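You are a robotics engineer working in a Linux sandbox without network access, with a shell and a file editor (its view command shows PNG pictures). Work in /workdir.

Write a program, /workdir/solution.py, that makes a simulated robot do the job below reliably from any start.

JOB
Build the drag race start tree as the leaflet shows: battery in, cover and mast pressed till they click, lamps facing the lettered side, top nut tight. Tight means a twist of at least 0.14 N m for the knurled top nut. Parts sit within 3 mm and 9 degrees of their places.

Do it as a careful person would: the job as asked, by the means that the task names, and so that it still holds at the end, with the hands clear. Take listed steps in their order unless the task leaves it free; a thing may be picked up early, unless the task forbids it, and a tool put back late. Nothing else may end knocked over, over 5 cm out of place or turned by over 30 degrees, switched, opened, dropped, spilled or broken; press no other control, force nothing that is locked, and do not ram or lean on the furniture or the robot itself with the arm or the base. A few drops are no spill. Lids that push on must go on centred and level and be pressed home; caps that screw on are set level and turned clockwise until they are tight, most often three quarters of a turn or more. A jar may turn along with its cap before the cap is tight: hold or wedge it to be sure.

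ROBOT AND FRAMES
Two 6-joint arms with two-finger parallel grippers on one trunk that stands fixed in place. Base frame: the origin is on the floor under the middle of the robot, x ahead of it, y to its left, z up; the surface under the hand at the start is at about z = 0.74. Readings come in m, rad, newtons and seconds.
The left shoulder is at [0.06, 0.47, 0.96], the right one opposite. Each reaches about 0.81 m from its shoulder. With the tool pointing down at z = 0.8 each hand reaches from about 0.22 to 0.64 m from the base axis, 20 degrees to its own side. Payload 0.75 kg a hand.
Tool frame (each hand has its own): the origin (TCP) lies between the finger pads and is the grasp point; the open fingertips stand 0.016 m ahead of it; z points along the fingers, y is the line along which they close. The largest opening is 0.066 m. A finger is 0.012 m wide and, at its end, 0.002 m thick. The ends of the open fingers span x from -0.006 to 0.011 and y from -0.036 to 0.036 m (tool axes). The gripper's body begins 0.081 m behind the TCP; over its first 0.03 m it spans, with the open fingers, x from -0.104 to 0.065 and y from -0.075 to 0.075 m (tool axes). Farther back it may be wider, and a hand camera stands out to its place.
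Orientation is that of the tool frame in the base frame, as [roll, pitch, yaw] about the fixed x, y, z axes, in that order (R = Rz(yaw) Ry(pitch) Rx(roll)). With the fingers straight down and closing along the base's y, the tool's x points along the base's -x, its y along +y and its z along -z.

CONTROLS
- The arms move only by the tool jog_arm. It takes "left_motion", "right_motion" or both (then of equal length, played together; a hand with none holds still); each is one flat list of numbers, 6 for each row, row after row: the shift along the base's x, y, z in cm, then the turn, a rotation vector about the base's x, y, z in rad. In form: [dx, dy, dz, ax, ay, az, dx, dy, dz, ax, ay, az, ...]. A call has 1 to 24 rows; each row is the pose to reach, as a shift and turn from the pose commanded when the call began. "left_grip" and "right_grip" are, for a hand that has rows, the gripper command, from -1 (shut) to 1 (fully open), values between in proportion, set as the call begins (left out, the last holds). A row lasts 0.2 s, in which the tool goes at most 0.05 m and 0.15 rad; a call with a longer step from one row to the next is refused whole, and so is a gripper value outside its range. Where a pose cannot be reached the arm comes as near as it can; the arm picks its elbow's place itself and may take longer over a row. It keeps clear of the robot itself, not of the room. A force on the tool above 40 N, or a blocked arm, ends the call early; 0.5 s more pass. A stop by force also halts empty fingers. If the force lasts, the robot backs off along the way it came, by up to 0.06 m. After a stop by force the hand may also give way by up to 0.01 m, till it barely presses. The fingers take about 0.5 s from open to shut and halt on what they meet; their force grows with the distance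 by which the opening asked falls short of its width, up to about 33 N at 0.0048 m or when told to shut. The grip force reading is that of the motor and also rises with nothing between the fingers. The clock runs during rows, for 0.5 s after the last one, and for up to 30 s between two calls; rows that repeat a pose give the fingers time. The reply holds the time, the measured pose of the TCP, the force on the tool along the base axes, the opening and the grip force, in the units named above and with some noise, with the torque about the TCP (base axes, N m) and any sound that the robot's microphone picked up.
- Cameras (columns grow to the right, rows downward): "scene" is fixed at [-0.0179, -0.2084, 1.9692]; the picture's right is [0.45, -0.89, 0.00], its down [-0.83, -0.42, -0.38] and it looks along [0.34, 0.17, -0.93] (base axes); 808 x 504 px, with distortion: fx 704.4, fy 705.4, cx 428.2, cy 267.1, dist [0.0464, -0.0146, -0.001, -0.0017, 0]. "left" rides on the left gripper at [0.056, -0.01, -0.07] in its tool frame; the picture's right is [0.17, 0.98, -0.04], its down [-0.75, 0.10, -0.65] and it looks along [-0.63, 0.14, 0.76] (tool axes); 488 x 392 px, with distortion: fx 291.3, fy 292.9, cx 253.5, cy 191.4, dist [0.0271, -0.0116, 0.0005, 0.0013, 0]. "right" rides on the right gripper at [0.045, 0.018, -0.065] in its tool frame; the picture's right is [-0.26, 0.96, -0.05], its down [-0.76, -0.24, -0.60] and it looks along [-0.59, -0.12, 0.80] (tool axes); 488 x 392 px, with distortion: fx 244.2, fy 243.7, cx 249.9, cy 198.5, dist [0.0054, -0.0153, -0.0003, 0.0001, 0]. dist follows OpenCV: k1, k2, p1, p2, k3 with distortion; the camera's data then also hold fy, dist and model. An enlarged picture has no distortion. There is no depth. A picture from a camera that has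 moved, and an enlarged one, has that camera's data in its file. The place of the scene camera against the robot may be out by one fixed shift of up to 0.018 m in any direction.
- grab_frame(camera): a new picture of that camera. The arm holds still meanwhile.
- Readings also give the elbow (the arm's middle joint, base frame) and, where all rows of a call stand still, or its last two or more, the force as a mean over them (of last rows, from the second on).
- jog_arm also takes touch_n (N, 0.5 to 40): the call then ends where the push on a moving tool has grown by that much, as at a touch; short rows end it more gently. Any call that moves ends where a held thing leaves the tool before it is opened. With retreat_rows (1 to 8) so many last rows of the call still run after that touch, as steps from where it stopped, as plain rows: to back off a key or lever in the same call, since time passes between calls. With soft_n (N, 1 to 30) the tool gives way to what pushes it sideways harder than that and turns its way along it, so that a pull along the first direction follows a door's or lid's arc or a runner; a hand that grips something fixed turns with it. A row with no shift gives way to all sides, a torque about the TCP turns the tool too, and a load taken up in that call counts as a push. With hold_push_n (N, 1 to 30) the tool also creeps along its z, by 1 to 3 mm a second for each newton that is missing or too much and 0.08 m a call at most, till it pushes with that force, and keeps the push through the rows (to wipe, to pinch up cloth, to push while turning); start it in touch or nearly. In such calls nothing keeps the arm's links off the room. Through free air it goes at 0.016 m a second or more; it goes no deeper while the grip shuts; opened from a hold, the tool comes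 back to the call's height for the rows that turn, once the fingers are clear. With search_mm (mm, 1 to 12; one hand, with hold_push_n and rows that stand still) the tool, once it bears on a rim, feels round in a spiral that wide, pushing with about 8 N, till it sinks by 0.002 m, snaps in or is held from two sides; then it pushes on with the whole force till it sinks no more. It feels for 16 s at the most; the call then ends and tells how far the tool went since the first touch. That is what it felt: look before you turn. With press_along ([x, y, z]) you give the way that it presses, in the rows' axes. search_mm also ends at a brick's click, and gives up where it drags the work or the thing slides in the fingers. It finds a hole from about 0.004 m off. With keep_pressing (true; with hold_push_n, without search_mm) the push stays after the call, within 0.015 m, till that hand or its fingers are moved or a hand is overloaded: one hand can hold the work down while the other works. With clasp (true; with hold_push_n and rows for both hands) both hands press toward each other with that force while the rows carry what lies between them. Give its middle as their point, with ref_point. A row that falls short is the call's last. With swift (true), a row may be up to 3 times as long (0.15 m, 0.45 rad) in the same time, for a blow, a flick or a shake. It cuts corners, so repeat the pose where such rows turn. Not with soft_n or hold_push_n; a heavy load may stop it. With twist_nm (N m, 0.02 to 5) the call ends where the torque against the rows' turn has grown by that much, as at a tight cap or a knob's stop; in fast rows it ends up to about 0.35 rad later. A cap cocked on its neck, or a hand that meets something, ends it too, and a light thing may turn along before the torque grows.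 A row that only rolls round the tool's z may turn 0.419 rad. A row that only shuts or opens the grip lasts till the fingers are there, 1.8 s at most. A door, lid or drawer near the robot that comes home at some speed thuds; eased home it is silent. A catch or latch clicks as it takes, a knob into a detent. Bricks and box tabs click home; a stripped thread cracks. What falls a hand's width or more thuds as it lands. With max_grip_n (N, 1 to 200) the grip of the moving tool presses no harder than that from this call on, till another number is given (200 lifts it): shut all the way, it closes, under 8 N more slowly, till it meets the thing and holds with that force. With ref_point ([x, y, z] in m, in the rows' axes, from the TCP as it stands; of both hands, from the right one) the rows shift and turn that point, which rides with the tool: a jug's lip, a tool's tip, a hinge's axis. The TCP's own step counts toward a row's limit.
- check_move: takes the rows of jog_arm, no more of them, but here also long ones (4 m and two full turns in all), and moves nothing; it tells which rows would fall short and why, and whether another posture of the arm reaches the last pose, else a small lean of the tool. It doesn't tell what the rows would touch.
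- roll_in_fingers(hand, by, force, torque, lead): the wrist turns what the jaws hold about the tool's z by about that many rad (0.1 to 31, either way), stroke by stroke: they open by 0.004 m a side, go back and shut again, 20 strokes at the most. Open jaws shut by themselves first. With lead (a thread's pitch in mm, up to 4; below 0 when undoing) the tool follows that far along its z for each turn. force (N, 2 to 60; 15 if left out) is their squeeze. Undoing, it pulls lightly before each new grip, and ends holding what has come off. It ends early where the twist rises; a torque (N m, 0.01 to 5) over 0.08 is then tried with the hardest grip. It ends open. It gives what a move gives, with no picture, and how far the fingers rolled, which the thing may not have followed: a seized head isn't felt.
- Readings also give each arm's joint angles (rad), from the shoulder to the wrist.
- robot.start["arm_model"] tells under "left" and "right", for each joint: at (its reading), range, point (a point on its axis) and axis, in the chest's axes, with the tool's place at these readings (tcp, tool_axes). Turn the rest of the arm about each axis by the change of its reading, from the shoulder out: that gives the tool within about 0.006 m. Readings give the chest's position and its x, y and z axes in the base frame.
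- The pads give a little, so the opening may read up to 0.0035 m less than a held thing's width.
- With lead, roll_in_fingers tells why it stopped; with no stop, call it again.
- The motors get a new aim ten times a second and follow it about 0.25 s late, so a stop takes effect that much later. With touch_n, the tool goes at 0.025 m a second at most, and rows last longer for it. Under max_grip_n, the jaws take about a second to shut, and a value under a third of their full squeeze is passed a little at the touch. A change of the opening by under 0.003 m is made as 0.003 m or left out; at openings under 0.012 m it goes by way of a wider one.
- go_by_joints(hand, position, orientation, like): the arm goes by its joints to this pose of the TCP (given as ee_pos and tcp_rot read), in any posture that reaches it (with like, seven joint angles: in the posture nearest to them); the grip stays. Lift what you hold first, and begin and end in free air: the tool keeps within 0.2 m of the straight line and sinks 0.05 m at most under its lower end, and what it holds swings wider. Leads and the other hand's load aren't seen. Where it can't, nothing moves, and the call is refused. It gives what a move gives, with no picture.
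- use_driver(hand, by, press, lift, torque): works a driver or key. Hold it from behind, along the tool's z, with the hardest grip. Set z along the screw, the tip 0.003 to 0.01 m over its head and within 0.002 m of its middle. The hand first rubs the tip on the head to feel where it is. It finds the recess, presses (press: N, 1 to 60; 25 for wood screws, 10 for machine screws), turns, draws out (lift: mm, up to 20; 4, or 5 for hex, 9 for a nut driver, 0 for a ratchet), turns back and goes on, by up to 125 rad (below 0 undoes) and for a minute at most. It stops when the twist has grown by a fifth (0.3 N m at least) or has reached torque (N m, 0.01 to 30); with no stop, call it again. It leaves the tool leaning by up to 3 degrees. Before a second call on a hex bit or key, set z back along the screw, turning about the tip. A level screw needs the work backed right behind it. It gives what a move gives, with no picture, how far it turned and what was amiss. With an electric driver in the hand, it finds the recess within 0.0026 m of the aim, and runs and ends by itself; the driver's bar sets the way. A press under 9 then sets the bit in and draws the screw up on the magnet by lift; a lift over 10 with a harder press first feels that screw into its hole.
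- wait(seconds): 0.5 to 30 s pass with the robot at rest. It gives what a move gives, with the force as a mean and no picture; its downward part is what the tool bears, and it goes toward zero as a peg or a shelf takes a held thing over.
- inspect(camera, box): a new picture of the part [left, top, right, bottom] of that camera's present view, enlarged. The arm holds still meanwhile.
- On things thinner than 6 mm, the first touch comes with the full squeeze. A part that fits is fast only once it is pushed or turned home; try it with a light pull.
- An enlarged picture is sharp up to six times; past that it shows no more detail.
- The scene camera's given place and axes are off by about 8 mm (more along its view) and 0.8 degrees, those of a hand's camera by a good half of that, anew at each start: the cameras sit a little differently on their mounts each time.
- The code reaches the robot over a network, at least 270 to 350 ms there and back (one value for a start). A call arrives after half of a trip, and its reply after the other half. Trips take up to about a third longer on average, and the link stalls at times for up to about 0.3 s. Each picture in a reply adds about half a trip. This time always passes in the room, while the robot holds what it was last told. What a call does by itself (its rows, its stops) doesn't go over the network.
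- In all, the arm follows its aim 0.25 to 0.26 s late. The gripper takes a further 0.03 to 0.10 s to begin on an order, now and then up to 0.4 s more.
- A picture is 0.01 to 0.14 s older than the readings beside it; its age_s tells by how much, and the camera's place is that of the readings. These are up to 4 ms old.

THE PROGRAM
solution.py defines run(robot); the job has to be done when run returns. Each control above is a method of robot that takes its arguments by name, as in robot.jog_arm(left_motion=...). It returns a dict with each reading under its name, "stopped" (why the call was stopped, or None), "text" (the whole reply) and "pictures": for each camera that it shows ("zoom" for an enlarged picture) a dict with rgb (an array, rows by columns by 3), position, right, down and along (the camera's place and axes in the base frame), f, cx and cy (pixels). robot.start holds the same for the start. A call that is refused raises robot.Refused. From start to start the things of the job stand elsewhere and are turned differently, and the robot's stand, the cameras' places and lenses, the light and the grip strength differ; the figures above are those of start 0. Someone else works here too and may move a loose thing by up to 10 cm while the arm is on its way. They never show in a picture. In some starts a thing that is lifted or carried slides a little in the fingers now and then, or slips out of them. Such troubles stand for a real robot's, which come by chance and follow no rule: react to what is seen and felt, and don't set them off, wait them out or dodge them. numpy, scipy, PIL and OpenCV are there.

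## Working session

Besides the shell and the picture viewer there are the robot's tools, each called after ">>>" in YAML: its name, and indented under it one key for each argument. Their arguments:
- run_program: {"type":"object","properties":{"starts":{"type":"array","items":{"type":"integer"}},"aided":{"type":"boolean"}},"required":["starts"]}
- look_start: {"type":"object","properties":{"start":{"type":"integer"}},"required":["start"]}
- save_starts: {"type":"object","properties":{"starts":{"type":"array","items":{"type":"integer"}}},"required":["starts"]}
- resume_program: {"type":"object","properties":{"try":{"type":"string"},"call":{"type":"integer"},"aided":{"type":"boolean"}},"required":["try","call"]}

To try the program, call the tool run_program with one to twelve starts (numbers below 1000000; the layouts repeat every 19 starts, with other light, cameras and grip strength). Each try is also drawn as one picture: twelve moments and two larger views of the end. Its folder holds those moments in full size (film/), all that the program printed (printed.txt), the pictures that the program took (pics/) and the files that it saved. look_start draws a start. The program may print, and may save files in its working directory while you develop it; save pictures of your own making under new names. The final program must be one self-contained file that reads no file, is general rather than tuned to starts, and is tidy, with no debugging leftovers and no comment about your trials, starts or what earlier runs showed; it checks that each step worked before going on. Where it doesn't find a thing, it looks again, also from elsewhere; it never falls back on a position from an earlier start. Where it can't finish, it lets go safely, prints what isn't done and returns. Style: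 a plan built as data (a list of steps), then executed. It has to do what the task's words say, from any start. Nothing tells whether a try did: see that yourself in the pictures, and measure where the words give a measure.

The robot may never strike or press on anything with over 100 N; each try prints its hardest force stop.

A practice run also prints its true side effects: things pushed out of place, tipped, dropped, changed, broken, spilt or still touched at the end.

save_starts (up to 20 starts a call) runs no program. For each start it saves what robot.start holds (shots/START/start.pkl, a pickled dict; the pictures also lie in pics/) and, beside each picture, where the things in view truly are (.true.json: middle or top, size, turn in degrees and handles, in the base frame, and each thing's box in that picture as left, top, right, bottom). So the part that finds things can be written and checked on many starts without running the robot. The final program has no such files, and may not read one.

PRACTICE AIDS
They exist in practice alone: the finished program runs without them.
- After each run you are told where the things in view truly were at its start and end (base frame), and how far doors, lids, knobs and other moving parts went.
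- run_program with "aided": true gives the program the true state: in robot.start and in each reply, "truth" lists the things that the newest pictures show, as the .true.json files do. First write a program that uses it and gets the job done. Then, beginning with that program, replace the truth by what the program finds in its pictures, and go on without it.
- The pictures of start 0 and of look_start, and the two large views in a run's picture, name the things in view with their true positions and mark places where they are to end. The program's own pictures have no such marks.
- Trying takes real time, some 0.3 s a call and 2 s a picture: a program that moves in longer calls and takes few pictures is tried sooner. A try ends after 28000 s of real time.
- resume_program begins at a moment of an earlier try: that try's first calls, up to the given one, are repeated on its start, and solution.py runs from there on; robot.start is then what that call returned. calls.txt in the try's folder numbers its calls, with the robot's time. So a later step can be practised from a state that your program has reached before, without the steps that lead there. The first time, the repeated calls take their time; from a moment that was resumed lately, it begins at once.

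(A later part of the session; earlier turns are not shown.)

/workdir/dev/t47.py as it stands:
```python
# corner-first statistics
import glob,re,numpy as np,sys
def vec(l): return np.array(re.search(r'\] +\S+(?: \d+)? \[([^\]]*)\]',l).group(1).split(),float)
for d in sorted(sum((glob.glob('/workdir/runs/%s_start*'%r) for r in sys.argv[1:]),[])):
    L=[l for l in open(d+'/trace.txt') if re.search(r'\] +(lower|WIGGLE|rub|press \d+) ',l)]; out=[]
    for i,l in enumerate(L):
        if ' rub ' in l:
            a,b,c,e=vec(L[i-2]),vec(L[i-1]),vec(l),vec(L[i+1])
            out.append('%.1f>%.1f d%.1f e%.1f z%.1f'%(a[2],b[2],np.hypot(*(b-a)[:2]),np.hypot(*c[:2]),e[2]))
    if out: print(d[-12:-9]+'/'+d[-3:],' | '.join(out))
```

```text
truly, at the start (base frame, m): start tree base middle [0.411, -0.244, 0.762], turned 42.0 degrees; block battery middle [0.46, 0.001, 0.752], turned 103.0 degrees; red lamp pod middle [0.38, -0.121, 0.754], turned 29.0 degrees; green lamp pod middle [0.515, -0.094, 0.754], turned -14.0 degrees; amber lamp pod middle [0.316, -0.024, 0.754], turned 58.0 degrees; amber lamp pod middle [0.53, 0.002, 0.754], turned 77.0 degrees; amber lamp pod middle [0.302, -0.144, 0.754], turned 84.0 degrees; white lamp pod middle [0.266, -0.226, 0.754], turned -134.0 degrees; battery cover middle [0.333, -0.334, 0.755], turned -120.0 degrees; square mast middle [0.428, -0.367, 0.822], turned -103.0 degrees; knurled top nut middle [0.307, -0.383, 0.754], turned -97.0 degrees; boxed car middle [0.361, -0.605, 0.757], turned 44.0 degrees; start tree leaflet middle [0.655, -0.245, 0.876], turned -103.0 degrees
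truly, at the end (base frame, m): start tree base middle [0.411, -0.244, 0.762], turned 42.0 degrees; red lamp pod middle [0.392, -0.265, 0.789], turned 42.0 degrees; green lamp pod middle [0.392, -0.265, 0.809], turned 42.0 degrees; amber lamp pod middle [0.393, -0.265, 0.828], turned 42.0 degrees; amber lamp pod middle [0.393, -0.265, 0.847], turned 42.0 degrees; amber lamp pod middle [0.392, -0.265, 0.867], turned 42.0 degrees; white lamp pod middle [0.392, -0.265, 0.886], turned 43.0 degrees; battery cover middle [0.438, -0.219, 0.772], turned 42.0 degrees; knurled top nut middle [0.39, -0.263, 0.906], turned -137.0 degrees; flat teal box inner wall middle [0.168, -0.738, 0.744], turned to 0.0 degrees (shut 90.0, open 0.0); flat teal box wall top middle [0.192, -0.743, 0.744], turned to -0.0 degrees (shut 90.0, open 0.0); flat teal box front wall middle [0.216, -0.749, 0.744], turned to -0.0 degrees (shut 90.0, open 0.0); flat teal box right front ear middle [0.192, -0.844, 0.744], turned to -0.0 degrees (shut 90.0, open 0.0); flat teal box left front ear middle [0.236, -0.653, 0.744], turned to -0.0 degrees (shut 90.0, open 0.0); flat teal box middle [0.305, -0.769, 0.744], turned -103.0 degrees; flat teal box right side middle [0.283, -0.865, 0.744], turned to 0.0 degrees (shut 90.0, open 0.0)
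truly, parts that move: flat teal box left side turns from 90 (shut) to 0 (open) degrees: 0 at the start, 0 to 0 on the way, 0 at the end; flat teal box left front ear turns from 90 (shut) to 0 (open) degrees: -0 at the start, -0 to -0 on the way, -0 at the end; flat teal box left back ear turns from 90 (shut) to 0 (open) degrees: 0 at the start, 0 to 0 on the way, 0 at the end; flat teal box inner wall turns from 90 (shut) to 0 (open) degrees: 0 at the start, 0 to 0 on the way, 0 at the end; flat teal box wall top turns from 90 (shut) to 0 (open) degrees: -0 at the start, -0 to -0 on the way, -0 at the end; flat teal box front wall turns from 90 (shut) to 0 (open) degrees: -0 at the start, -0 to -0 on the way, -0 at the end; flat teal box right front ear turns from 90 (shut) to 0 (open) degrees: -0 at the start, -0 to -0 on the way, -0 at the end; flat teal box left lid wing turns from 90 (shut) to 0 (open) degrees: 0 at the start, 0 to 0 on the way, 0 at the end
[634] END real 2266 s cpu 202 s

start 273: the program ran to its end; ended at 1559 s after 614 calls; force stops 0; side effects: none; picture: runs/037_start273/film.png
truly, at the start (base frame, m): start tree base middle [0.459, -0.257, 0.755], turned 66.0 degrees; block battery middle [0.51, 0.012, 0.745], turned 66.0 degrees; red lamp pod middle [0.281, -0.308, 0.747], turned 96.0 degrees; green lamp pod middle [0.259, -0.4, 0.747], turned 38.0 degrees; amber lamp pod middle [0.242, -0.255, 0.747], turned -135.0 degrees; amber lamp pod middle [0.565, -0.128, 0.747], turned -97.0 degrees; amber lamp pod middle [0.378, -0.076, 0.747], turned 139.0 degrees; white lamp pod middle [0.349, -0.188, 0.747], turned 118.0 degrees; battery cover middle [0.395, 0.013, 0.748], turned 45.0 degrees; square mast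 middle [0.383, -0.365, 0.82], turned -121.0 degrees; knurled top nut middle [0.558, -0.07, 0.746], turned -1.0 degrees; boxed car middle [0.191, -0.5, 0.749], turned -82.0 degrees; start tree leaflet middle [0.635, -0.298, 0.868], turned -120.0 degrees; flat teal box left side middle [0.194, -0.627, 0.737], turned to 0.0 degrees (shut 90.0, open 0.0); flat teal box left back ear middle [0.271, -0.673, 0.737], turned to 0.0 degrees (shut 90.0, open 0.0)
truly, at the end (base frame, m): start tree base middle [0.459, -0.257, 0.755], turned 66.0 degrees; block battery middle [0.476, -0.222, 0.764], turned 65.0 degrees; red lamp pod middle [0.45, -0.286, 0.784], turned 65.0 degrees; green lamp pod middle [0.45, -0.285, 0.805], turned 67.0 degrees; amber lamp pod middle [0.45, -0.286, 0.846], turned 65.0 degrees; amber lamp pod middle [0.45, -0.286, 0.826], turned 66.0 degrees; amber lamp pod middle [0.45, -0.286, 0.867], turned 65.0 degrees; white lamp pod middle [0.45, -0.286, 0.888], turned 66.0 degrees; battery cover middle [0.475, -0.221, 0.766], turned 66.0 degrees; knurled top nut middle [0.447, -0.284, 0.909], turned 141.0 degrees; flat teal box right side middle [0.094, -0.796, 0.737], turned to 0.0 degrees (shut 90.0, open 0.0); flat teal box middle [0.144, -0.711, 0.737], turned -121.0 degrees; flat teal box right back ear middle [0.171, -0.842, 0.737], turned to 0.0 degrees (shut 90.0, open 0.0); flat teal box back wall middle [0.222, -0.758, 0.737], turned to -0.0 degrees (shut 90.0, open 0.0); flat teal box right front ear middle [0.014, -0.748, 0.737], turned to -0.0 degrees (shut 90.0, open 0.0); flat teal box front wall middle [0.066, -0.665, 0.737], turned to -0.0 degrees (shut 90.0, open 0.0)
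truly, parts that move: flat teal box left side turns from 90 (shut) to 0 (open) degrees: 0 at the start, 0 to 0 on the way, 0 at the end; flat teal box left back ear turns from 90 (shut) to 0 (open) degrees: 0 at the start, 0 to 0 on the way, 0 at the end; flat teal box left lid wing turns from 90 (shut) to 0 (open) degrees: 0 at the start, 0 to 0 on the way, 0 at the end; flat teal box lid turns from 90 (shut) to 0 (open) degrees: -0 at the start, -0 to -0 on the way, -0 at the end; flat teal box lid flap turns from 90 (shut) to 0 (open) degrees: 0 at the start, 0 to 0 on the way, 0 at the end; flat teal box back wall turns from 90 (shut) to 0 (open) degrees: -0 at the start, -0 to -0 on the way, -0 at the end; flat teal box right lid wing turns from 90 (shut) to 0 (open) degrees: 0 at the start, 0 to 0 on the way, 0 at the end; flat teal box right side turns from 90 (shut) to 0 (open) degrees: 0 at the start, 0 to 0 on the way, 0 at the end
[614] END real 2280 s cpu 203 s
```

```bash
cd /workdir && dev/sm 037 && OMP_NUM_THREADS=1 python3 dev/t47.py 037 2>&1 | tail -40; diff -r src tmp/src_037 && echo same; wc -l src/*.py
```

```text
--- 260 [712] TWIST 0.23 5.0 i 0.94/132 [ 0. -0.7 0.8 -1.4 0.5 -0. ]
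 1 [188] the red pod is not to be seen where it was
--- 261 [781] TWIST 0.25 5.0 i 0.89/134 [-0.2 -0.1 0.6 -0.2 -0.1 0.1]
--- 262 [749] TWIST 0.22 5.0 i 0.94/110 [-0.1 -0.5 -0.1 -0.6 -0.1 0.1]
--- 263 [681] TWIST 0.23 5.0 i 0.92/134 [-0.1 -0.1 0.6 0.5 0.4 -0.1]
 2 [68] the battery does not sit in its place
 1 [232] the red pod is not to be seen where it was
--- 264 [768] TWIST 0.24 5.0 i 0.90/129 [ 0.6 0.5 1.3 1.4 -0.3 -0. ]
--- 265 [664] TWIST 0.25 5.0 i 0.94/132 [-0.4 -0.1 1.3 -1.1 0.5 0.1]
 3 [158] the cover did not click
--- 266 [866] TWIST 0.25 5.0 i 0.91/134 [ 0.3 -0.4 1.7 -0.2 -0.2 -0.2]
 1 [383] the amber pod is not to be seen where it was
--- 267 [558] TWIST 0.24 5.0 i 0.94/132 [ 0.3 -0.2 0.8 0.4 -0.3 -0.3]
 1 [341] the nut is not to be seen where it was
--- 270 [642] TWIST 0.23 5.0 i 0.90/107 [ 0.8 0.8 -0.1 -0.6 0.4 -0. ]
--- 271 [694] TWIST 0.22 5.0 i 0.95/128 [ 0.1 0. 0.4 0.5 -0.7 -0.1]
 1 [193] the red pod is not to be seen where it was
--- 272 [627] TWIST 0.23 5.0 i 0.91/132 [-0.3 0.1 1. -0.3 0.8 -0.1]
--- 273 [607] TWIST 0.22 5.0 i 0.90/134 [ 0.1 0.1 0.7 -0.4 0.1 -0. ]
037/260 5.1>5.4 d2.8 e0.6 z1.7
037/261 4.7>4.7 d3.6 e0.9 z0.9
037/262 4.4>4.7 d3.7 e1.3 z0.4
037/263 4.3>5.3 d3.0 e0.7 z0.9
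037/264 6.0>6.8 d3.9 e0.4 z3.6 | 6.1>6.2 d1.4 e0.6 z3.8
037/265 5.1>5.2 d1.5 e1.7 z2.6
037/266 5.4>5.4 d2.3 e0.1 z1.3
037/267 5.6>5.0 d1.9 e1.0 z1.3
037/270 6.0>7.4 d1.6 e0.6 z1.6
037/271 5.5>5.8 d1.4 e0.9 z1.3
037/272 4.1>5.1 d1.6 e1.1 z3.9
037/273 4.7>4.7 d0.6 e1.5 z1.4
same
    87 src/a_geom.py
   199 src/b_view.py
   307 src/c_edges.py
   166 src/d_shapes.py
   348 src/e_arm.py
   482 src/f_bench.py
   402 src/g_plan.py
   408 src/h_build.py
    51 src/i_run.py
  2450 total
```

```bash
cd /workdir && cat src/a_geom.py src/b_view.py
```

```text
from copy import copy
from dataclasses import dataclass
from functools import lru_cache
from itertools import product
from typing import Callable

import cv2
import numpy as np
from numpy.lib.stride_tricks import sliding_window_view
from scipy.optimize import linear_sum_assignment
from scipy.spatial import ConvexHull
from scipy.spatial.transform import Rotation

MM = 0.001
UP = np.array([0.0, 0.0, 1.0])
DOWN = np.diag([-1.0, 1.0, -1.0])


# ---------------------------------------------------------------- geometry

def turn(vector):
    return Rotation.from_rotvec(np.array(vector, float)).as_matrix()


def turn_of(matrix):
    return Rotation.from_matrix(matrix).as_rotvec()


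def about_z(angle):
    return turn([0.0, 0.0, angle])


def frame(axes=None, origin=(0.0, 0.0, 0.0)):
    """A rigid pose as a 4 x 4 matrix."""
    pose = np.eye(4)
    if axes is not None:
        pose[:3, :3] = axes
    pose[:3, 3] = origin
    return pose


def shift(x=0.0, y=0.0, z=0.0):
    return frame(None, (x, y, z))


def upright(origin, yaw):
    return frame(about_z(yaw), origin)


def inverse(pose):
    return frame(pose[:3, :3].T, -pose[:3, :3].T @ pose[:3, 3])


def apply(pose, points):
    return np.asarray(points, float) @ pose[:3, :3].T + pose[:3, 3]


def yaw_of(pose):
    return float(np.arctan2(pose[1, 0] - pose[0, 1], pose[0, 0] + pose[1, 1]))


def tilt_of(pose):
    return float(np.arccos(np.clip(pose[2, 2], -1.0, 1.0)))


def gap(pose, goal):
    """Shift and turn, along the outer axes, that lead from one pose to another; also for rows of poses."""
    turns = turn_of(goal[..., :3, :3] @ np.swapaxes(pose[..., :3, :3], -1, -2))
    return np.concatenate([goal[..., :3, 3] - pose[..., :3, 3], turns], -1)


def nudged(pose, step):
    return frame(turn(step[3:6]) @ pose[:3, :3], pose[:3, 3] + step[:3])


def wrap(angle, period=2 * np.pi):
    return (angle + period / 2) % period - period / 2


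def norm(vectors):
    return np.linalg.norm(vectors, axis=-1)


def unit(vectors):
    vectors = np.asarray(vectors, float)
    return vectors / np.maximum(norm(vectors), 1e-12)[..., None]


# ---------------------------------------------------------------- pictures and the mat's grid

GRID = 10 * MM


class View:
    """An undistorted picture with its camera's pose, as given and as best known."""

    def __init__(self, picture):
        self.rgb = np.ascontiguousarray(picture["rgb"]).astype(np.uint8)
        self.size = np.array(self.rgb.shape[1::-1])
        self.f = float(picture["f"])
        self.centre = np.array([picture["cx"], picture["cy"]], float) - 0.5
        self.lens = np.array([[self.f, 0, self.centre[0]], [0, self.f, self.centre[1]], [0, 0, 1]])
        axes = np.column_stack([picture[key] for key in ("right", "down", "along")])
        self.given = frame(Rotation.from_matrix(axes).as_matrix(), picture["position"])
        self.pose = self.given.copy()
        self.telling = np.ones(self.size[::-1], np.float32)      # zero where an edge is known to be no part's
        self.cache = {}

    def masked(self, keep):
        other = copy(self)
        other.telling, other.cache = self.telling * keep, {"grey": self.cache["grey"]}
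        return other

    def near(self, points, reach):
        """Which pixels lie within so many of the points' places in the picture."""
        mask = np.zeros(self.size[::-1], np.uint8)
        mask[tuple(self.project(points[self.shows(points)]).round().astype(int).T[::-1])] = 1
        return cv2.dilate(mask, np.ones((2 * reach + 1,) * 2, np.uint8)) > 0

    @property
    def eye(self):
        return self.pose[:3, 3]

    def depth(self, points):
        return (np.asarray(points) - self.eye) @ self.pose[:3, 2]

    def project(self, points):
        local = (np.asarray(points) - self.eye) @ self.pose[:3, :3]
        return local[..., :2] / np.maximum(local[..., 2:], MM) * self.f + self.centre

    def shows(self, points, border=3):
        pixels = self.project(points)
        return ((pixels > border) & (pixels < self.size - 1 - border)).all(-1) & (self.depth(points) > 0.02)

    def rays(self, pixels):
        pixels = np.asarray(pixels, float)
        return np.concatenate([(pixels - self.centre) / self.f, np.ones(pixels.shape[:-1] + (1,))], -1)

    def on_level(self, pixels, height):
        rays = self.rays(pixels) @ self.pose[:3, :3].T
        return self.eye + rays * (height - self.eye[2]) / np.minimum(rays[..., 2:], -0.05)

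    def pixels_per_mm(self, point):
        return self.f * MM / max(float(self.depth(point)), 0.02)

    def colours(self, points):
        return sample(self.rgb, self.project(points)).astype(float)


def sample(image, pixels, mode=cv2.INTER_LINEAR):
    flat = np.asarray(pixels, np.float32).reshape(-1, pixels.shape[-2], 2)
    values = cv2.remap(image, flat, None, mode, borderMode=cv2.BORDER_REPLICATE)
    return values.reshape(pixels.shape[:-1] + image.shape[2:])


def grid_lines(view, low=-np.inf, high=np.inf):
    """Rays to points on thin bright lines in a rectangle of the table, the lines' normals, and their angular width."""
    above = view.eye[2]
    sigma = float(np.clip(0.35 * MM * view.f / above, 0.9, 2.5))
    grey = cv2.GaussianBlur(np.log(view.rgb.astype(np.float32).mean(2) + 12), (0, 0), sigma)
    gx, gy, xx, yy, xy = (cv2.Sobel(grey, -1, a, b, scale=(a + b) / 8)
                          for a, b in ((1, 0), (0, 1), (2, 0), (0, 2), (1, 1)))
    bend = np.maximum(np.hypot((xx - yy) / 2, xy) - (xx + yy) / 2, 1e-6)
    across = 0.5 * np.arctan2(cv2.GaussianBlur(-2 * xy * bend, (0, 0), 1.3 * sigma),
                              cv2.GaussianBlur((yy - xx) * bend, (0, 0), 1.3 * sigma))
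    nx, ny = np.cos(across), np.sin(across)
    off = (gx * nx + gy * ny) / bend
    span = cv2.morphologyEx(grey, cv2.MORPH_GRADIENT, np.ones((2 * int(2.5 * sigma) + 1,) * 2, np.uint8))
    on = (np.abs(off) < 0.55) & (bend * sigma ** 2 > 0.005) & (span < 0.35) & (grey > np.log(55))
    on[:4] = on[-4:] = False
    on[:, :4] = on[:, -4:] = False
    normals = np.c_[nx[on], ny[on]]
    rays = view.rays(np.argwhere(on)[:, ::-1] + normals * off[on][:, None])
    sink, places = rays @ view.pose[2, :3], on_floor(view.pose, rays)
    keep = np.flatnonzero((sink < -0.2) & (view.f * GRID * sink ** 2 / above / norm(rays) > 3.5 * sigma)
                          & ((places > low) & (places < high)).all(1))
    keep = np.sort(keep[np.argsort(bend[on][keep])[len(keep) // 3:]])
    return rays[keep], normals[keep], np.full(len(keep), sigma / view.f)


def line_misfit(axes, rays, normals):
    """Sine of the angle between each line and either direction of the grid."""
    return np.array([(unit(axes[k, :2] - rays[:, :2] * axes[k, 2]) * normals).sum(1) for k in (0, 1)])


def on_floor(pose, rays):
    rays = rays @ pose[:3, :3].T
    return pose[:2, 3] - rays[:, :2] / rays[:, 2:] * pose[2, 3]


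def grid_pose(lines, guess):
    """A camera's pose over the grid, in the cell nearest to the guess; None if no grid is seen."""
    rays, normals, widths = (part[::max(1, len(part) // 6000)] for part in lines)
    if len(rays) < 200:
        return None
    axes = guess[:3, :3]
    for slack in (0.25, 0.2, 0.15, 0.1, 0.1, 0.07, 0.07, 0.05, 0.05, 0.05):
        both = line_misfit(axes, rays, normals)
        pick = np.abs(both).argmin(0), np.arange(len(rays))
        miss = both[pick]
        slope = np.stack([line_misfit(turn(e) @ axes, rays, normals)[pick] - miss for e in 1e-4 * np.eye(3)], 1) / 1e-4
        weight = 1 / (1 + (miss / slack) ** 2) ** 2
        axes = turn(-1.3 * np.linalg.solve(slope.T * weight @ slope + 0.3 * np.eye(3), slope.T @ (weight * miss))) @ axes
    keep = np.abs(miss) < 0.2
    if keep.sum() < 150:
        return None
    rays, normals, widths, family = rays[keep], normals[keep], widths[keep], 1 - pick[0][keep]
    pick = np.arange(len(rays)), family

    # Height and phase come from the densest patch; the fit then grows outward from it.
    height = guess[2, 3]
    flat = on_floor(frame(axes, UP), rays)
    radius = max(0.035 / height, 0.07)
    seeds = flat[::max(1, len(flat) // 150)]
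    heights = height + np.linspace(-1, 1, 121) * min(0.03 + 0.03 * height, 0.3 * height)
    best, most = None, 0
    for _ in range(4):
        if not len(seeds) or most > 0.6 * len(rays):
            break
        close = norm(seeds[:, None] - flat[None, ::3]) < radius
        middle = seeds[np.minimum(close @ family[::3], close @ (1 - family[::3])).argmax()]
        seeds = seeds[norm(seeds - middle) > 1.5 * radius]
        away = norm(flat - middle) / radius
        waves = np.array([np.exp(2j * np.pi / GRID * np.outer(heights, (flat - middle)[(away < 1) & (family == k), k]))
                          .sum(1) for k in (0, 1)])
        top = np.abs(waves).sum(0).argmax()
        pose = frame(axes, np.r_[-np.angle(waves[:, top]) / (2 * np.pi) * GRID - middle * heights[top], heights[top]])
        for reach, slack in ((1, 1.5), (1.3, 1.5), (1.7, 1.5), (2.2, 1), (3, 1), (4.5, 1), (7, 0.7), (30, 0.5), (30, 0.5)):
            at = on_floor(pose, rays)[pick]
            line = np.abs(on_floor(pose, rays + np.c_[normals, 0 * widths] * widths[:, None])[pick] - at) + 1e-9
            miss = wrap(at, GRID) / line
            slope = np.stack([on_floor(nudged(pose, e), rays)[pick] - at for e in 1e-5 * np.eye(6)], 1)
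            slope /= 1e-5 * line[:, None]
            weight = (away < reach) / (1 + (miss / slack) ** 2) ** 2
            firmness = slope.T * weight @ slope + np.diag([1e4] * 3 + [3e3] * 3)
            pose = nudged(pose, -np.linalg.solve(firmness, slope.T @ (weight * miss)))
        agree = [np.cos(2 * np.pi * at[family == k] / GRID).sum() for k in (0, 1)]
        if min(agree) > 60 and sum(agree) > max(most, 0.15 * len(rays)):
            pose[:2, 3] = guess[:2, 3] + wrap(pose[:2, 3] - guess[:2, 3], GRID)
            best, most = pose, sum(agree)
    return best


def grid_heading(lines, pose):
    """The direction, within a quarter turn, in which the grid's lines run as seen from this pose."""
    rays, normals, _ = lines
    run = on_floor(pose, rays + np.c_[normals[:, ::-1] * (1e-4, -1e-4), 0 * rays[:, 0]]) - on_floor(pose, rays)
    angles = 4 * np.arctan2(run[:, 1], run[:, 0])
    tried = np.linspace(-np.pi, np.pi, 180)
    return tried[np.argmax([np.exp(12 * np.cos(angles - angle)).sum() for angle in tried])] / 4


def overhead(views, low, high, density=2.0):
    """Views from one place merged into one that looks straight down on a rectangle of the table."""
    eye, scale = views[0].eye, density / MM
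    size = np.round((np.array(high) - low) * scale).astype(int)
    merged = View({"rgb": np.zeros((*size, 3)), "f": eye[2] * scale, "position": eye,
                   "cx": (high[1] - eye[1]) * scale + 0.5, "cy": (high[0] - eye[0]) * scale + 0.5,
                   "right": (0, -1, 0), "down": (-1, 0, 0), "along": (0, 0, -1)})
    for view in views:
        warp = merged.lens @ merged.pose[:3, :3].T @ view.pose[:3, :3] @ np.linalg.inv(view.lens)
        inner = np.pad(np.ones(view.size[::-1] - 4, np.uint8), 2)
        inside = cv2.warpPerspective(inner, warp, size[::-1], flags=cv2.INTER_NEAREST) > 0
        ahead = np.linalg.inv(warp)[2]
        inside &= ahead[0] * np.arange(size[1]) + ahead[1] * np.arange(size[0])[:, None] + ahead[2] > 0
        old, new = merged.rgb[inside], cv2.warpPerspective(view.rgb, warp, size[::-1])[inside]
        shared = np.flatnonzero(old[:, 1] > 0)[::50]
        exposure = np.median(old[shared] / (new[shared] + 0.5), 0) if len(shared) else 1.0
        merged.rgb[inside] = np.minimum(new * np.float32(exposure), 255)
    return merged


def bare_mat(view, low, high):
    """The grid's crossings that an overhead view shows uncovered."""
    xs, ys = (np.arange(np.ceil(a / GRID) + 1, np.floor(b / GRID)) * GRID for a, b in zip(low, high))
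    nodes = np.stack([*np.meshgrid(xs, ys, indexing="ij"), np.zeros((len(xs), len(ys)))], -1)
    grey = np.log(view.rgb.astype(np.float32).mean(2) + 12)
    lines = []
    for along, across in ((np.eye(3)[0], np.eye(3)[1]), (np.eye(3)[1], np.eye(3)[0])):
        for side in (-1, 1):
            left, middle, right = (np.mean([sample(grey, view.project(nodes + (side * t * along + k * across) * MM))
                                            for t in np.arange(1.5, 6, 0.5)], 0) for k in (-1.5, 0, 1.5))
            lines.append(middle - np.maximum(left, right))
    weakest = np.min(lines, 0)
    bare = (weakest > 0.3 * np.sort(weakest, None)[-min(200, weakest.size // 8)]).astype(np.uint8)
    return nodes[cv2.morphologyEx(bare, cv2.MORPH_OPEN, np.ones((3, 3), np.uint8), borderValue=0) > 0]
```

```bash
cd /workdir && head -c 600 src/a_geom.py | head -5; ls src; cat dev/build.sh; cat src/i_run.py; cat src/h_build.py
```

```text
from copy import copy
from dataclasses import dataclass
from functools import lru_cache
from itertools import product
from typing import Callable
a_geom.py
b_view.py
c_edges.py
d_shapes.py
e_arm.py
f_bench.py
g_plan.py
h_build.py
i_run.py
#!/bin/bash
# build.sh [extra files...] : concatenate sources, extras, and dev hooks
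cd /workdir; cat src/[a-y]_*.py "$@" dev/hooks.py > solution.py; python3 -c "import ast;ast.parse(open('solution.py').read())"

# ---------------------------------------------------------------- the plan

LAMPS = ("red", "green", "amber", "amber", "amber", "white")     # from the foot of the mast up
TREE_TOP = PLATE_TOP + MAST_TOP
TRIES = 8


@dataclass
class Step:
    task: str
    action: Callable
    part: Part = None


def make_plan():
    return [
        Step("find the parts", Builder.survey),
        Step("bring the base within reach", Builder.make_room),
        Step("lay the battery in its bay", Builder.lay_in, Part("battery", BATTERY, "blue", (BAY_X, -0.8, BAY_FLOOR), BAY_TOP)),
        Step("press the cover on till it clicks", Builder.click_in, Part("cover", COVER, None, (BAY_X, 0, PLATE_TOP), BAY_TOP)),
        Step("press the mast in till it clicks", Builder.click_in, Part("mast", MAST, None, (SOCKET_X, 0, PLATE_TOP), SOCKET_TOP)),
        *(Step(f"slide on lamp pod {level + 1} ({tint})", Builder.lay_in,
               Part(f"{tint} pod", POD, tint, (SOCKET_X, 0, SOCKET_TOP + level * POD_HEIGHT), TREE_TOP))
          for level, tint in enumerate(LAMPS)),
        Step("screw the top nut tight", Builder.screw_on,
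             Part("nut", NUT, "amber", (SOCKET_X, 0, SOCKET_TOP + len(LAMPS) * POD_HEIGHT), TREE_TOP)),
    ]


def carry_out(builder, step):
    for attempt in range(TRIES):
        try:
            if attempt:
                builder.recover()
            step.action(builder, step.part)
            return True
        except Exception as trouble:
            print(f"{step.task}: {trouble}")
    return False


def run(robot):
    plan = make_plan()
    builder = Builder(robot, [step.part for step in plan if step.part])
    for index, step in enumerate(plan):
        if not carry_out(builder, step):
            print("Not done: " + "; ".join(step.task for step in plan[index:]))
            carry_out(builder, Step("let go", lambda *_: builder.recover()))
            break
    carry_out(builder, Step("take the hands clear", lambda *_: builder.use(None)))

# ---------------------------------------------------------------- the work

FIRM_TWIST, TIGHT_TWIST = 0.22, 0.17     # N m on the nut: aimed at, and the least that is taken for tight


class Builder:
    """Carries out the steps. Each can be begun anew after a Trouble, once recover has emptied the hand."""

    def __init__(self, robot, parts):
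        self.link = Link(robot)
        self.arms = [Arm(self.link, name) for name in ("left", "right")]
        self.bench = Bench(self.link, self.arms, parts)
        self.planner = Planner(self.bench)
        self.arm = None        # the arm that is out over the mat
        self.move = None       # the move that is under way
        self.twin = np.eye(4)  # the seat, in the base's frame, that the held part is bound for
        self.touch_up = np.zeros(3)
        self.rounds = 0        # how often the mat has been searched
        self.misses = 0        # how often the present part has failed to go in
        self.moments = []      # the wrist's torque readings while it turns the nut; most are its own friction

    # ---- getting about and looking

    def use(self, arm):
        """Only one arm at a time is out over the mat."""
        if self.arm not in (None, arm):
            self.travel(self.arm.calibration.tool(self.planner.parking(self.arm)))
        self.arm = arm

    def travel(self, goal, width=None):
        self.arm.follow(self.planner.path(self.arm, goal), width)

    def look_round(self, arm, needed, effort):
        """Look over the mat with a hand's camera, till the arm is calibrated and the needed parts are found."""
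        bench = self.bench
        for pose in self.planner.lookouts(arm, (0.8 * self.rounds) % 2.0):
            if len(arm.calibration.samples) < 3 or needed & set(bench.missing()):
                self.use(arm)
                self.travel(pose, FULL_WIDTH)
                bench.find(bench.overview([bench.look(arm)]), effort)

    def search(self, *needed):
        """Find those of the parts whose place is not known, with every camera and with growing effort."""
        needed, bench = set(needed), self.bench
        for effort in (1, 2):
            if needed & set(bench.missing()):
                self.rounds += 1
                self.use(None)
                bench.review(effort)
                for arm in self.arms:
                    self.look_round(arm, needed, effort)
        for part in needed & set(bench.missing()):
            raise Trouble(f"the {part.name} was not found")

    def close_look(self, *points):
        return [self.bench.look(self.arm), self.arm.picture(np.vstack(points))]

    def locate(self, part, views):
        if not self.bench.refit(self.arm, part, views):
            raise Trouble(f"the {part.name} is not to be seen where it was")

    # ---- taking and setting down

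    @property
    def gripping(self):
        return -4 * MM < self.arm.width - self.move.width < 3 * MM

    def check_grip(self):
        if not self.gripping:
            raise Trouble(f"the fingers do not hold the {self.move.part.name}")

    def take_hold(self, move):
        arm, part, planned = move.arm, move.part, move.part.pose
        self.use(arm)
        self.move = move
        self.travel(shift(z=hover_height(part)) @ planned @ move.grasp, move.opening)
        self.locate(part, [self.bench.look(arm)])
        if part.kind is NUT and part.pose[2, 2] > 0.9:
            part.pose = frame(planned[:3, :3], part.pose[:3, 3])
        if norm(gap(planned, part.pose) / np.repeat([8 * MM, 0.2], 3)) > 1:
            raise Trouble(f"the {part.name} lies otherwise than it seemed")
        tool = part.pose @ move.grasp
        clear = shift(z=16 * MM + abs(tool[2, 1]) * move.opening / 2) @ tool
        arm.glide(shift(z=6 * MM) @ clear)
        if not arm.home_in(clear, within=0.8 * MM):
            raise Trouble(f"something keeps the fingers from the {part.name}")
        arm.sink_to(tool[2, 3])
        arm.grip(0, rows=3)
        if not self.gripping:
            self.bench.forget(part)
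        self.check_grip()
        arm.load = shift(*apply(inverse(arm.pose), apply(tool, TIP)) * (1, 0, 1) - TIP) @ inverse(move.hold)

    def pick(self, move):
        self.take_hold(move)
        arm, start = self.arm, self.arm.pose
        self.bench.held, self.planner.leeway = move.part, 0.0
        arm.glide(shift(z=30 * MM) @ start, 4 * MM)
        if arm.pose[2, 3] < start[2, 3] + 15 * MM and arm.reading("ft_force")[2] < -10:
            arm.resume()
            self.let_go(move.part.pose)
            raise Trouble(f"the {move.part.name} does not come away")

    def let_go(self, pose):
        """Open the fingers on a part that has come to lie at this pose, and draw the hand off upward."""
        arm, part = self.arm, self.move.part
        self.bench.held = None
        self.bench.put(part, pose)
        arm.press(0 * UP)
        arm.grip(max(self.move.opening, arm.width + 4 * MM), rows=2)
        arm.glide(self.planner.raised(arm, arm.pose, arm.pose[2, 3] + hover_height(part)), 6 * MM)

    def set_down(self, goal):
        """Put the held part on the mat, as level as the way it sits in the fingers allows."""
        arm, part = self.arm, self.bench.held
        rim = BLOCK_TOP * MM if part.kind is MAST else 0.0
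        for _ in range(3):
            self.travel(shift(z=HOVER) @ goal @ self.move.hold)
            self.bench.refit_held(arm, [self.bench.look(arm)])
            self.check_grip()
            tool = goal @ inverse(arm.load)
            if self.planner.strain(arm, tool, level_view=True) == np.inf:
                tool = goal @ self.move.hold
            arm.glide(shift(z=rim + 14 * MM) @ tool)
            if arm.home_in(shift(z=rim + 8 * MM) @ tool, arm.load[:3, 3], 0.5 * MM if rim else 2 * MM):
                arm.lower(part.lowest(arm.pose @ arm.load) - part.lowest(goal) + 2 * MM)
            if part.lowest(arm.pose @ arm.load) < part.lowest(goal) + 7 * MM:
                break
        self.let_go(goal)
        self.bench.refit(arm, part, [self.bench.look(arm)])

    def slide(self, move):
        """Draw the base, which is too heavy to lift, over the mat."""
        bench = self.bench
        self.take_hold(move)
        way = (move.goal - bench.base.pose)[:3, 3]
        bench.put(bench.base, None)
        self.arm.drag(way)
        self.let_go(move.goal)
        self.locate(bench.base, [bench.look(self.arm)])

    def ferry(self, part, move):
        """Make a move that brings a part, or a thing that keeps the fingers from it, to a better place."""
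        if move is None:
            self.bench.put(part, None)
            self.planner.leeway = min(self.planner.leeway + 4 * MM, 12 * MM)
            raise Trouble(f"no way was found to move the {part.name}")
        self.pick(move)
        self.set_down(move.goal)
        self.search(part, move.part)

    def take_aside(self, part):
        self.ferry(part, self.planner.ferrying(part) or self.planner.unblocking(part))

    def fetch(self, part):
        """Take the part in a grasp with which it can be fitted."""
        for ferried in range(5):
            move = self.planner.next_move(part, ferried)
            if move is not None and move.fits:
                self.twin = inverse(self.bench.base.pose) @ move.goal
                return self.pick(move)
            self.ferry(part, move)
        raise Trouble(f"the {part.name} cannot be grasped")

    # ---- putting parts in

    def over_seat(self, height):
        return shift(*self.touch_up + height * UP) @ self.bench.base.pose @ self.twin

    @property
    def height(self):
        """Of the held part over its seat."""
        return (self.arm.pose @ self.arm.load)[2, 3] - self.over_seat(0)[2, 3]

    def sits(self, part, rise):
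        """Whether a part was last seen square over its seat, and no higher than this."""
        if part.pose is None:
            return False
        seat = self.bench.base.pose @ part.seat
        off = apply(inverse(seat), part.place) - part.middle
        swing = wrap(yaw_of(part.pose) - yaw_of(seat), part.kind.period)
        behind, play = (0.4 * MM, 2 * MM) if part.kind is BATTERY else (0, 3 * MM)
        return norm(off[:2] - (0, behind)) < play and off[2] < rise and np.hypot(tilt_of(part.pose), swing) < 0.09

    def measure(self, part):
        """Find the held part and the place where it goes in from the same pictures."""
        arm, bench = self.arm, self.bench
        self.travel(self.planner.viewpoint(arm, self.over_seat(part.entry + LEAD_IN) @ inverse(arm.load)))
        views = self.close_look(apply(arm.pose @ arm.load, np.minimum(part.corners, 0.04)),
                                apply(bench.base.pose, bench.mouth(part).rows[:, :3]))
        self.check_grip()
        bench.refit_held(arm, views)
        self.locate(bench.base, views)
        self.touch_up = bench.mouth_error(arm, part, views)
        if not self.planner.workable(arm, self.over_seat(0)):
            raise Trouble(f"the {part.name} has slid in the fingers")

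    def line_up(self, pose):
        arm = self.arm
        arm.glide(shift(z=6 * MM) @ pose @ inverse(arm.load), 5 * MM)
        return arm.home_in(pose @ inverse(arm.load), arm.load[:3, 3])

    def work_down(self, height):
        """Lower the held part to this height, rocking it where it catches; False if it stays caught."""
        arm = self.arm
        arm.lower(self.height - height + 1.5 * MM)
        for sideways in (1.0, 1.8):
            if self.height > height + 1.5 * MM:
                arm.press(*circle(sideways, -4, 8), -3 * UP, point=arm.load[:3, 3])
        return self.height < height + 1.5 * MM

    def straight_in(self, part):
        depth = {BATTERY: part.entry, MAST: part.entry - 3 * MM, POD: 21 * MM, NUT: 5.5 * MM}[part.kind]
        heights = np.linspace(part.entry, part.entry - depth, 2 + int(depth / (8 * MM)))[1:]
        return self.line_up(self.over_seat(part.entry + 3 * MM)) and all(map(self.work_down, heights))

    def corner_first(self, part):
        """Hook one corner of the cover over the rim, draw it against the rim's corner, and lay the cover down."""
        arm = self.arm
        hooks = self.planner.hooks(arm, self.over_seat(0))
        out, corner, lean = hooks[self.misses % len(hooks)]
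        if not self.line_up(self.over_seat(20 * MM) @ shift(*1.6 * MM * out) @ lean):
            return False
        arm.sink_to((self.over_seat(1.6 * MM) @ lean @ inverse(arm.load))[2, 3])
        draw, hook = -1.8 * self.over_seat(0)[:3, :3] @ out, apply(arm.load, corner)
        arm.press(draw / 2 - UP, draw - UP, point=hook)
        arm.rub(arm.pose @ arm.load @ inverse(lean) @ inverse(arm.load), draw - UP, hook)
        arm.press(draw / 2 - 3 * UP, point=arm.load[:3, 3])
        return self.height < 2.8 * MM or self.work_down(1.3 * MM)

    def insert(self, part):
        """Take the part and lower it into its place, aiming a little wider after each miss."""
        self.fetch(part)
        way_in = self.corner_first if part.kind is COVER else self.straight_in
        for _ in range(4):
            self.measure(part)
            self.link.clicks = 0
            self.touch_up += about_z(2.4 * self.misses) @ (0.4 * MM * np.sqrt(self.misses % 12), 0, 0)
            if way_in(part) or self.link.clicks:
                return self.check_grip()
            self.misses += 1
            self.arm.press(0 * UP)
            self.arm.glide(shift(z=part.entry + LEAD_IN - self.height) @ self.arm.pose, 3 * MM)
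        raise Trouble(f"the {part.name} did not go in")

    def check_seat(self, part, rise):
        """See that a part that was let go sits in its place, no higher than this."""
        arm, bench = self.move.arm, self.bench
        self.use(arm)
        lookout = self.over_seat(max(part.release + hover_height(part), part.entry)) @ self.move.hold
        way = gap(arm.pose, lookout)
        if norm(way[:2]) > 20 * MM:
            self.travel(lookout, self.move.opening)
        elif way[2] > 10 * MM:
            arm.glide(self.planner.raised(arm, arm.pose, lookout[2, 3]), 6 * MM)
        views = self.close_look(apply(bench.base.pose @ part.seat, part.corners))
        self.locate(bench.base, views)
        part.pose = bench.find_in_seat(arm, part, views)
        if not self.sits(part, rise):
            raise Trouble(f"the {part.name} does not sit in its place")

    def put_in(self, part, rise):
        """Bring a part into its place, unless it is there already, and let go of it."""
        if not self.sits(part, rise):
            self.insert(part)
            self.arm.lower(self.height - part.release + 2 * MM, 5 * MM)
            if not part.release:
                self.arm.press(-6 * UP)
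            self.let_go(self.bench.base.pose @ part.seat)
        self.check_seat(part, rise)

    def press_home(self, part):
        """Press on top of the cover with shut fingers, or on the mast's shoulder with the fingers round its stud."""
        arm, bench = self.arm, self.bench
        tool, top = arm.pose, part.corners[:, 2].max()
        if part.kind is MAST:
            top = MAST_NECK * MM * part.scale
            arm, tool = self.planner.pressing(bench.base.pose @ part.seat, top)
            self.use(arm)
            self.travel(shift(z=HOVER) @ tool, self.move.opening)
            self.locate(bench.base, [bench.look(arm)])
        tool = frame(tool[:3, :3], apply(bench.base.pose @ part.seat, top * UP)) @ shift(*-TIP)
        arm.glide(shift(z=16 * MM) @ tool)
        arm.home_in(shift(z=(3 if part.kind is MAST else 8) * MM) @ tool, within=0.8 * MM)
        arm.grip(0, rows=3)
        arm.lower(arm.pose[2, 3] - tool[2, 3] + 2 * MM)
        for force in (10, 16, 22, 28, 33):
            if not self.link.clicks and arm.pose[2, 3] > tool[2, 3] - 8 * MM:
                arm.press(-force * UP)
        self.let_go(bench.base.pose @ part.seat)

    def mark_done(self, part):
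        part.seated = True
        self.bench.put(self.bench.base, self.bench.base.pose)
        self.misses = self.link.clicks = 0

    # ---- the nut

    def wind_back(self, part):
        """Let go of the nut, turn the wrist back, and take hold again with the wrist's axis on the stud."""
        arm, bench = self.arm, self.bench
        arm.press(0 * UP)
        arm.grip(self.move.width + 20 * MM, rows=2)
        arm.follow(arm.arc(arm.q, np.r_[arm.q[:5], arm.chain.limits[5, 0] + 0.2]))
        views = self.close_look(apply(bench.base.pose, bench.mouth(part).rows[:, :3]))
        self.locate(bench.base, views)
        self.touch_up = bench.mouth_error(arm, part, views)
        part.pose = shift(z=3 * MM) @ bench.base.pose @ part.seat
        tool = frame(about_z(yaw_of(arm.pose @ frame(DOWN))) @ DOWN, self.over_seat(TIP[2] + 7 * MM)[:3, 3])
        if norm(gap(arm.pose, tool)[:3]) > 10 * MM:
            arm.glide(shift(z=4 * MM) @ tool, 5 * MM)
        arm.home_in(tool, np.zeros(3))
        arm.grip(0, rows=3)
        self.check_grip()

    def turn_nut(self, bearing):
        """One stroke of the wrist, bearing down so that the base stays put; gives the greatest twist that it felt."""
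        arm, twists, greatest = self.arm, [0.0], 0.0
        arm.press(-bearing * UP)
        while arm.q[5] < arm.chain.limits[5, 1] - 0.4 and greatest < FIRM_TWIST and min(twists[-20:]) < 0.08:
            arm.roll(0.3 if twists[-1] < 0.08 else 0.06)
            self.moments.append(arm.reading("moment")[2])
            twists.append(self.moments[-1] - np.median(self.moments[:60]))
            greatest = max(greatest, min(twists[-2:]))
        return greatest

    # ---- after a mishap

    def recover(self):
        """Empty the hand: put back what it still holds, and note where a lost part may have gone."""
        arm, part = self.arm, self.bench.held
        if part is not None:
            arm.grip(0, rows=2)
            if self.gripping:
                arm.press(0 * UP)
                return self.set_down(part.pose)
            seat = None if self.bench.base.pose is None else self.bench.base.pose @ part.seat
            self.let_go(seat if seat is not None and norm(gap(seat, arm.pose @ arm.load)[:2]) < 8 * MM else None)
        elif self.move is not None and arm is not None and arm.pose[2, 3] < 0.21:
            self.let_go(self.move.part.pose)

    # ---- the steps

    def survey(self, _):
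        bench = self.bench
        if not len(bench.bare):
            for arm in self.arms:
                arm.follow(arm.arc(arm.q, self.planner.parking(arm)))
            bench.find(bench.find_mat())
        for arm in self.arms:
            self.look_round(arm, set(bench.parts), 0)
        self.search(*set(bench.parts) - {bench.block})
        bench.first_poses = [(part, part.pose) for part in bench.standing()]

    def make_room(self, _):
        """Slide the base within easy reach, and take aside what the tree would shut in."""
        planner, base = self.planner, self.bench.base
        self.search(*set(self.bench.parts) - {self.bench.block})
        planner.choose_site()
        if planner.site is not None:
            for _ in self.bench.parts:
                if planner.in_the_way():
                    self.take_aside(planner.in_the_way()[0])
            move, planner.site = None if planner.in_the_way() else planner.sliding(), None
            if move is None:
                raise Trouble("there is no room to slide the base")
            self.slide(move)
        for part in self.bench.standing(base, self.bench.block, self.bench.mast):
            if planner.shut_in(part):
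                self.take_aside(part)

    def lay_in(self, part):
        self.search(self.bench.base, part)
        self.put_in(part, 2.2 * MM)
        self.mark_done(part)

    def click_in(self, part):
        self.search(self.bench.base, *[part] * (not self.link.clicks))
        if not self.link.clicks:
            self.put_in(part, 0.75 * part.entry)
        if not self.link.clicks:
            self.press_home(part)
        if not self.link.clicks:
            raise Trouble(f"the {part.name} did not click")
        self.mark_done(part)

    def screw_on(self, part):
        bench, bearing = self.bench, 5.0
        self.search(bench.base, part)
        if self.sits(part, 0.7 * part.entry):
            self.check_seat(part, 0.7 * part.entry)
        else:
            self.insert(part)
            bench.held, part.pose = None, shift(z=5 * MM) @ bench.base.pose @ part.seat
            self.turn_nut(bearing)
        twist = 0.0
        for _ in range(12):
            before = bench.base.pose
            self.wind_back(part)
            if twist > 0.08:
                bearing = np.clip(bearing + (3 if abs(gap(before, bench.base.pose)[5]) > 0.1 else -2), 1, 12)
            twist = self.turn_nut(bearing)
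            if twist > TIGHT_TWIST:
                self.let_go(bench.base.pose @ part.seat)
                self.check_seat(part, 3.5 * MM)
                return self.mark_done(part)
        raise Trouble("the nut does not get tight")
```

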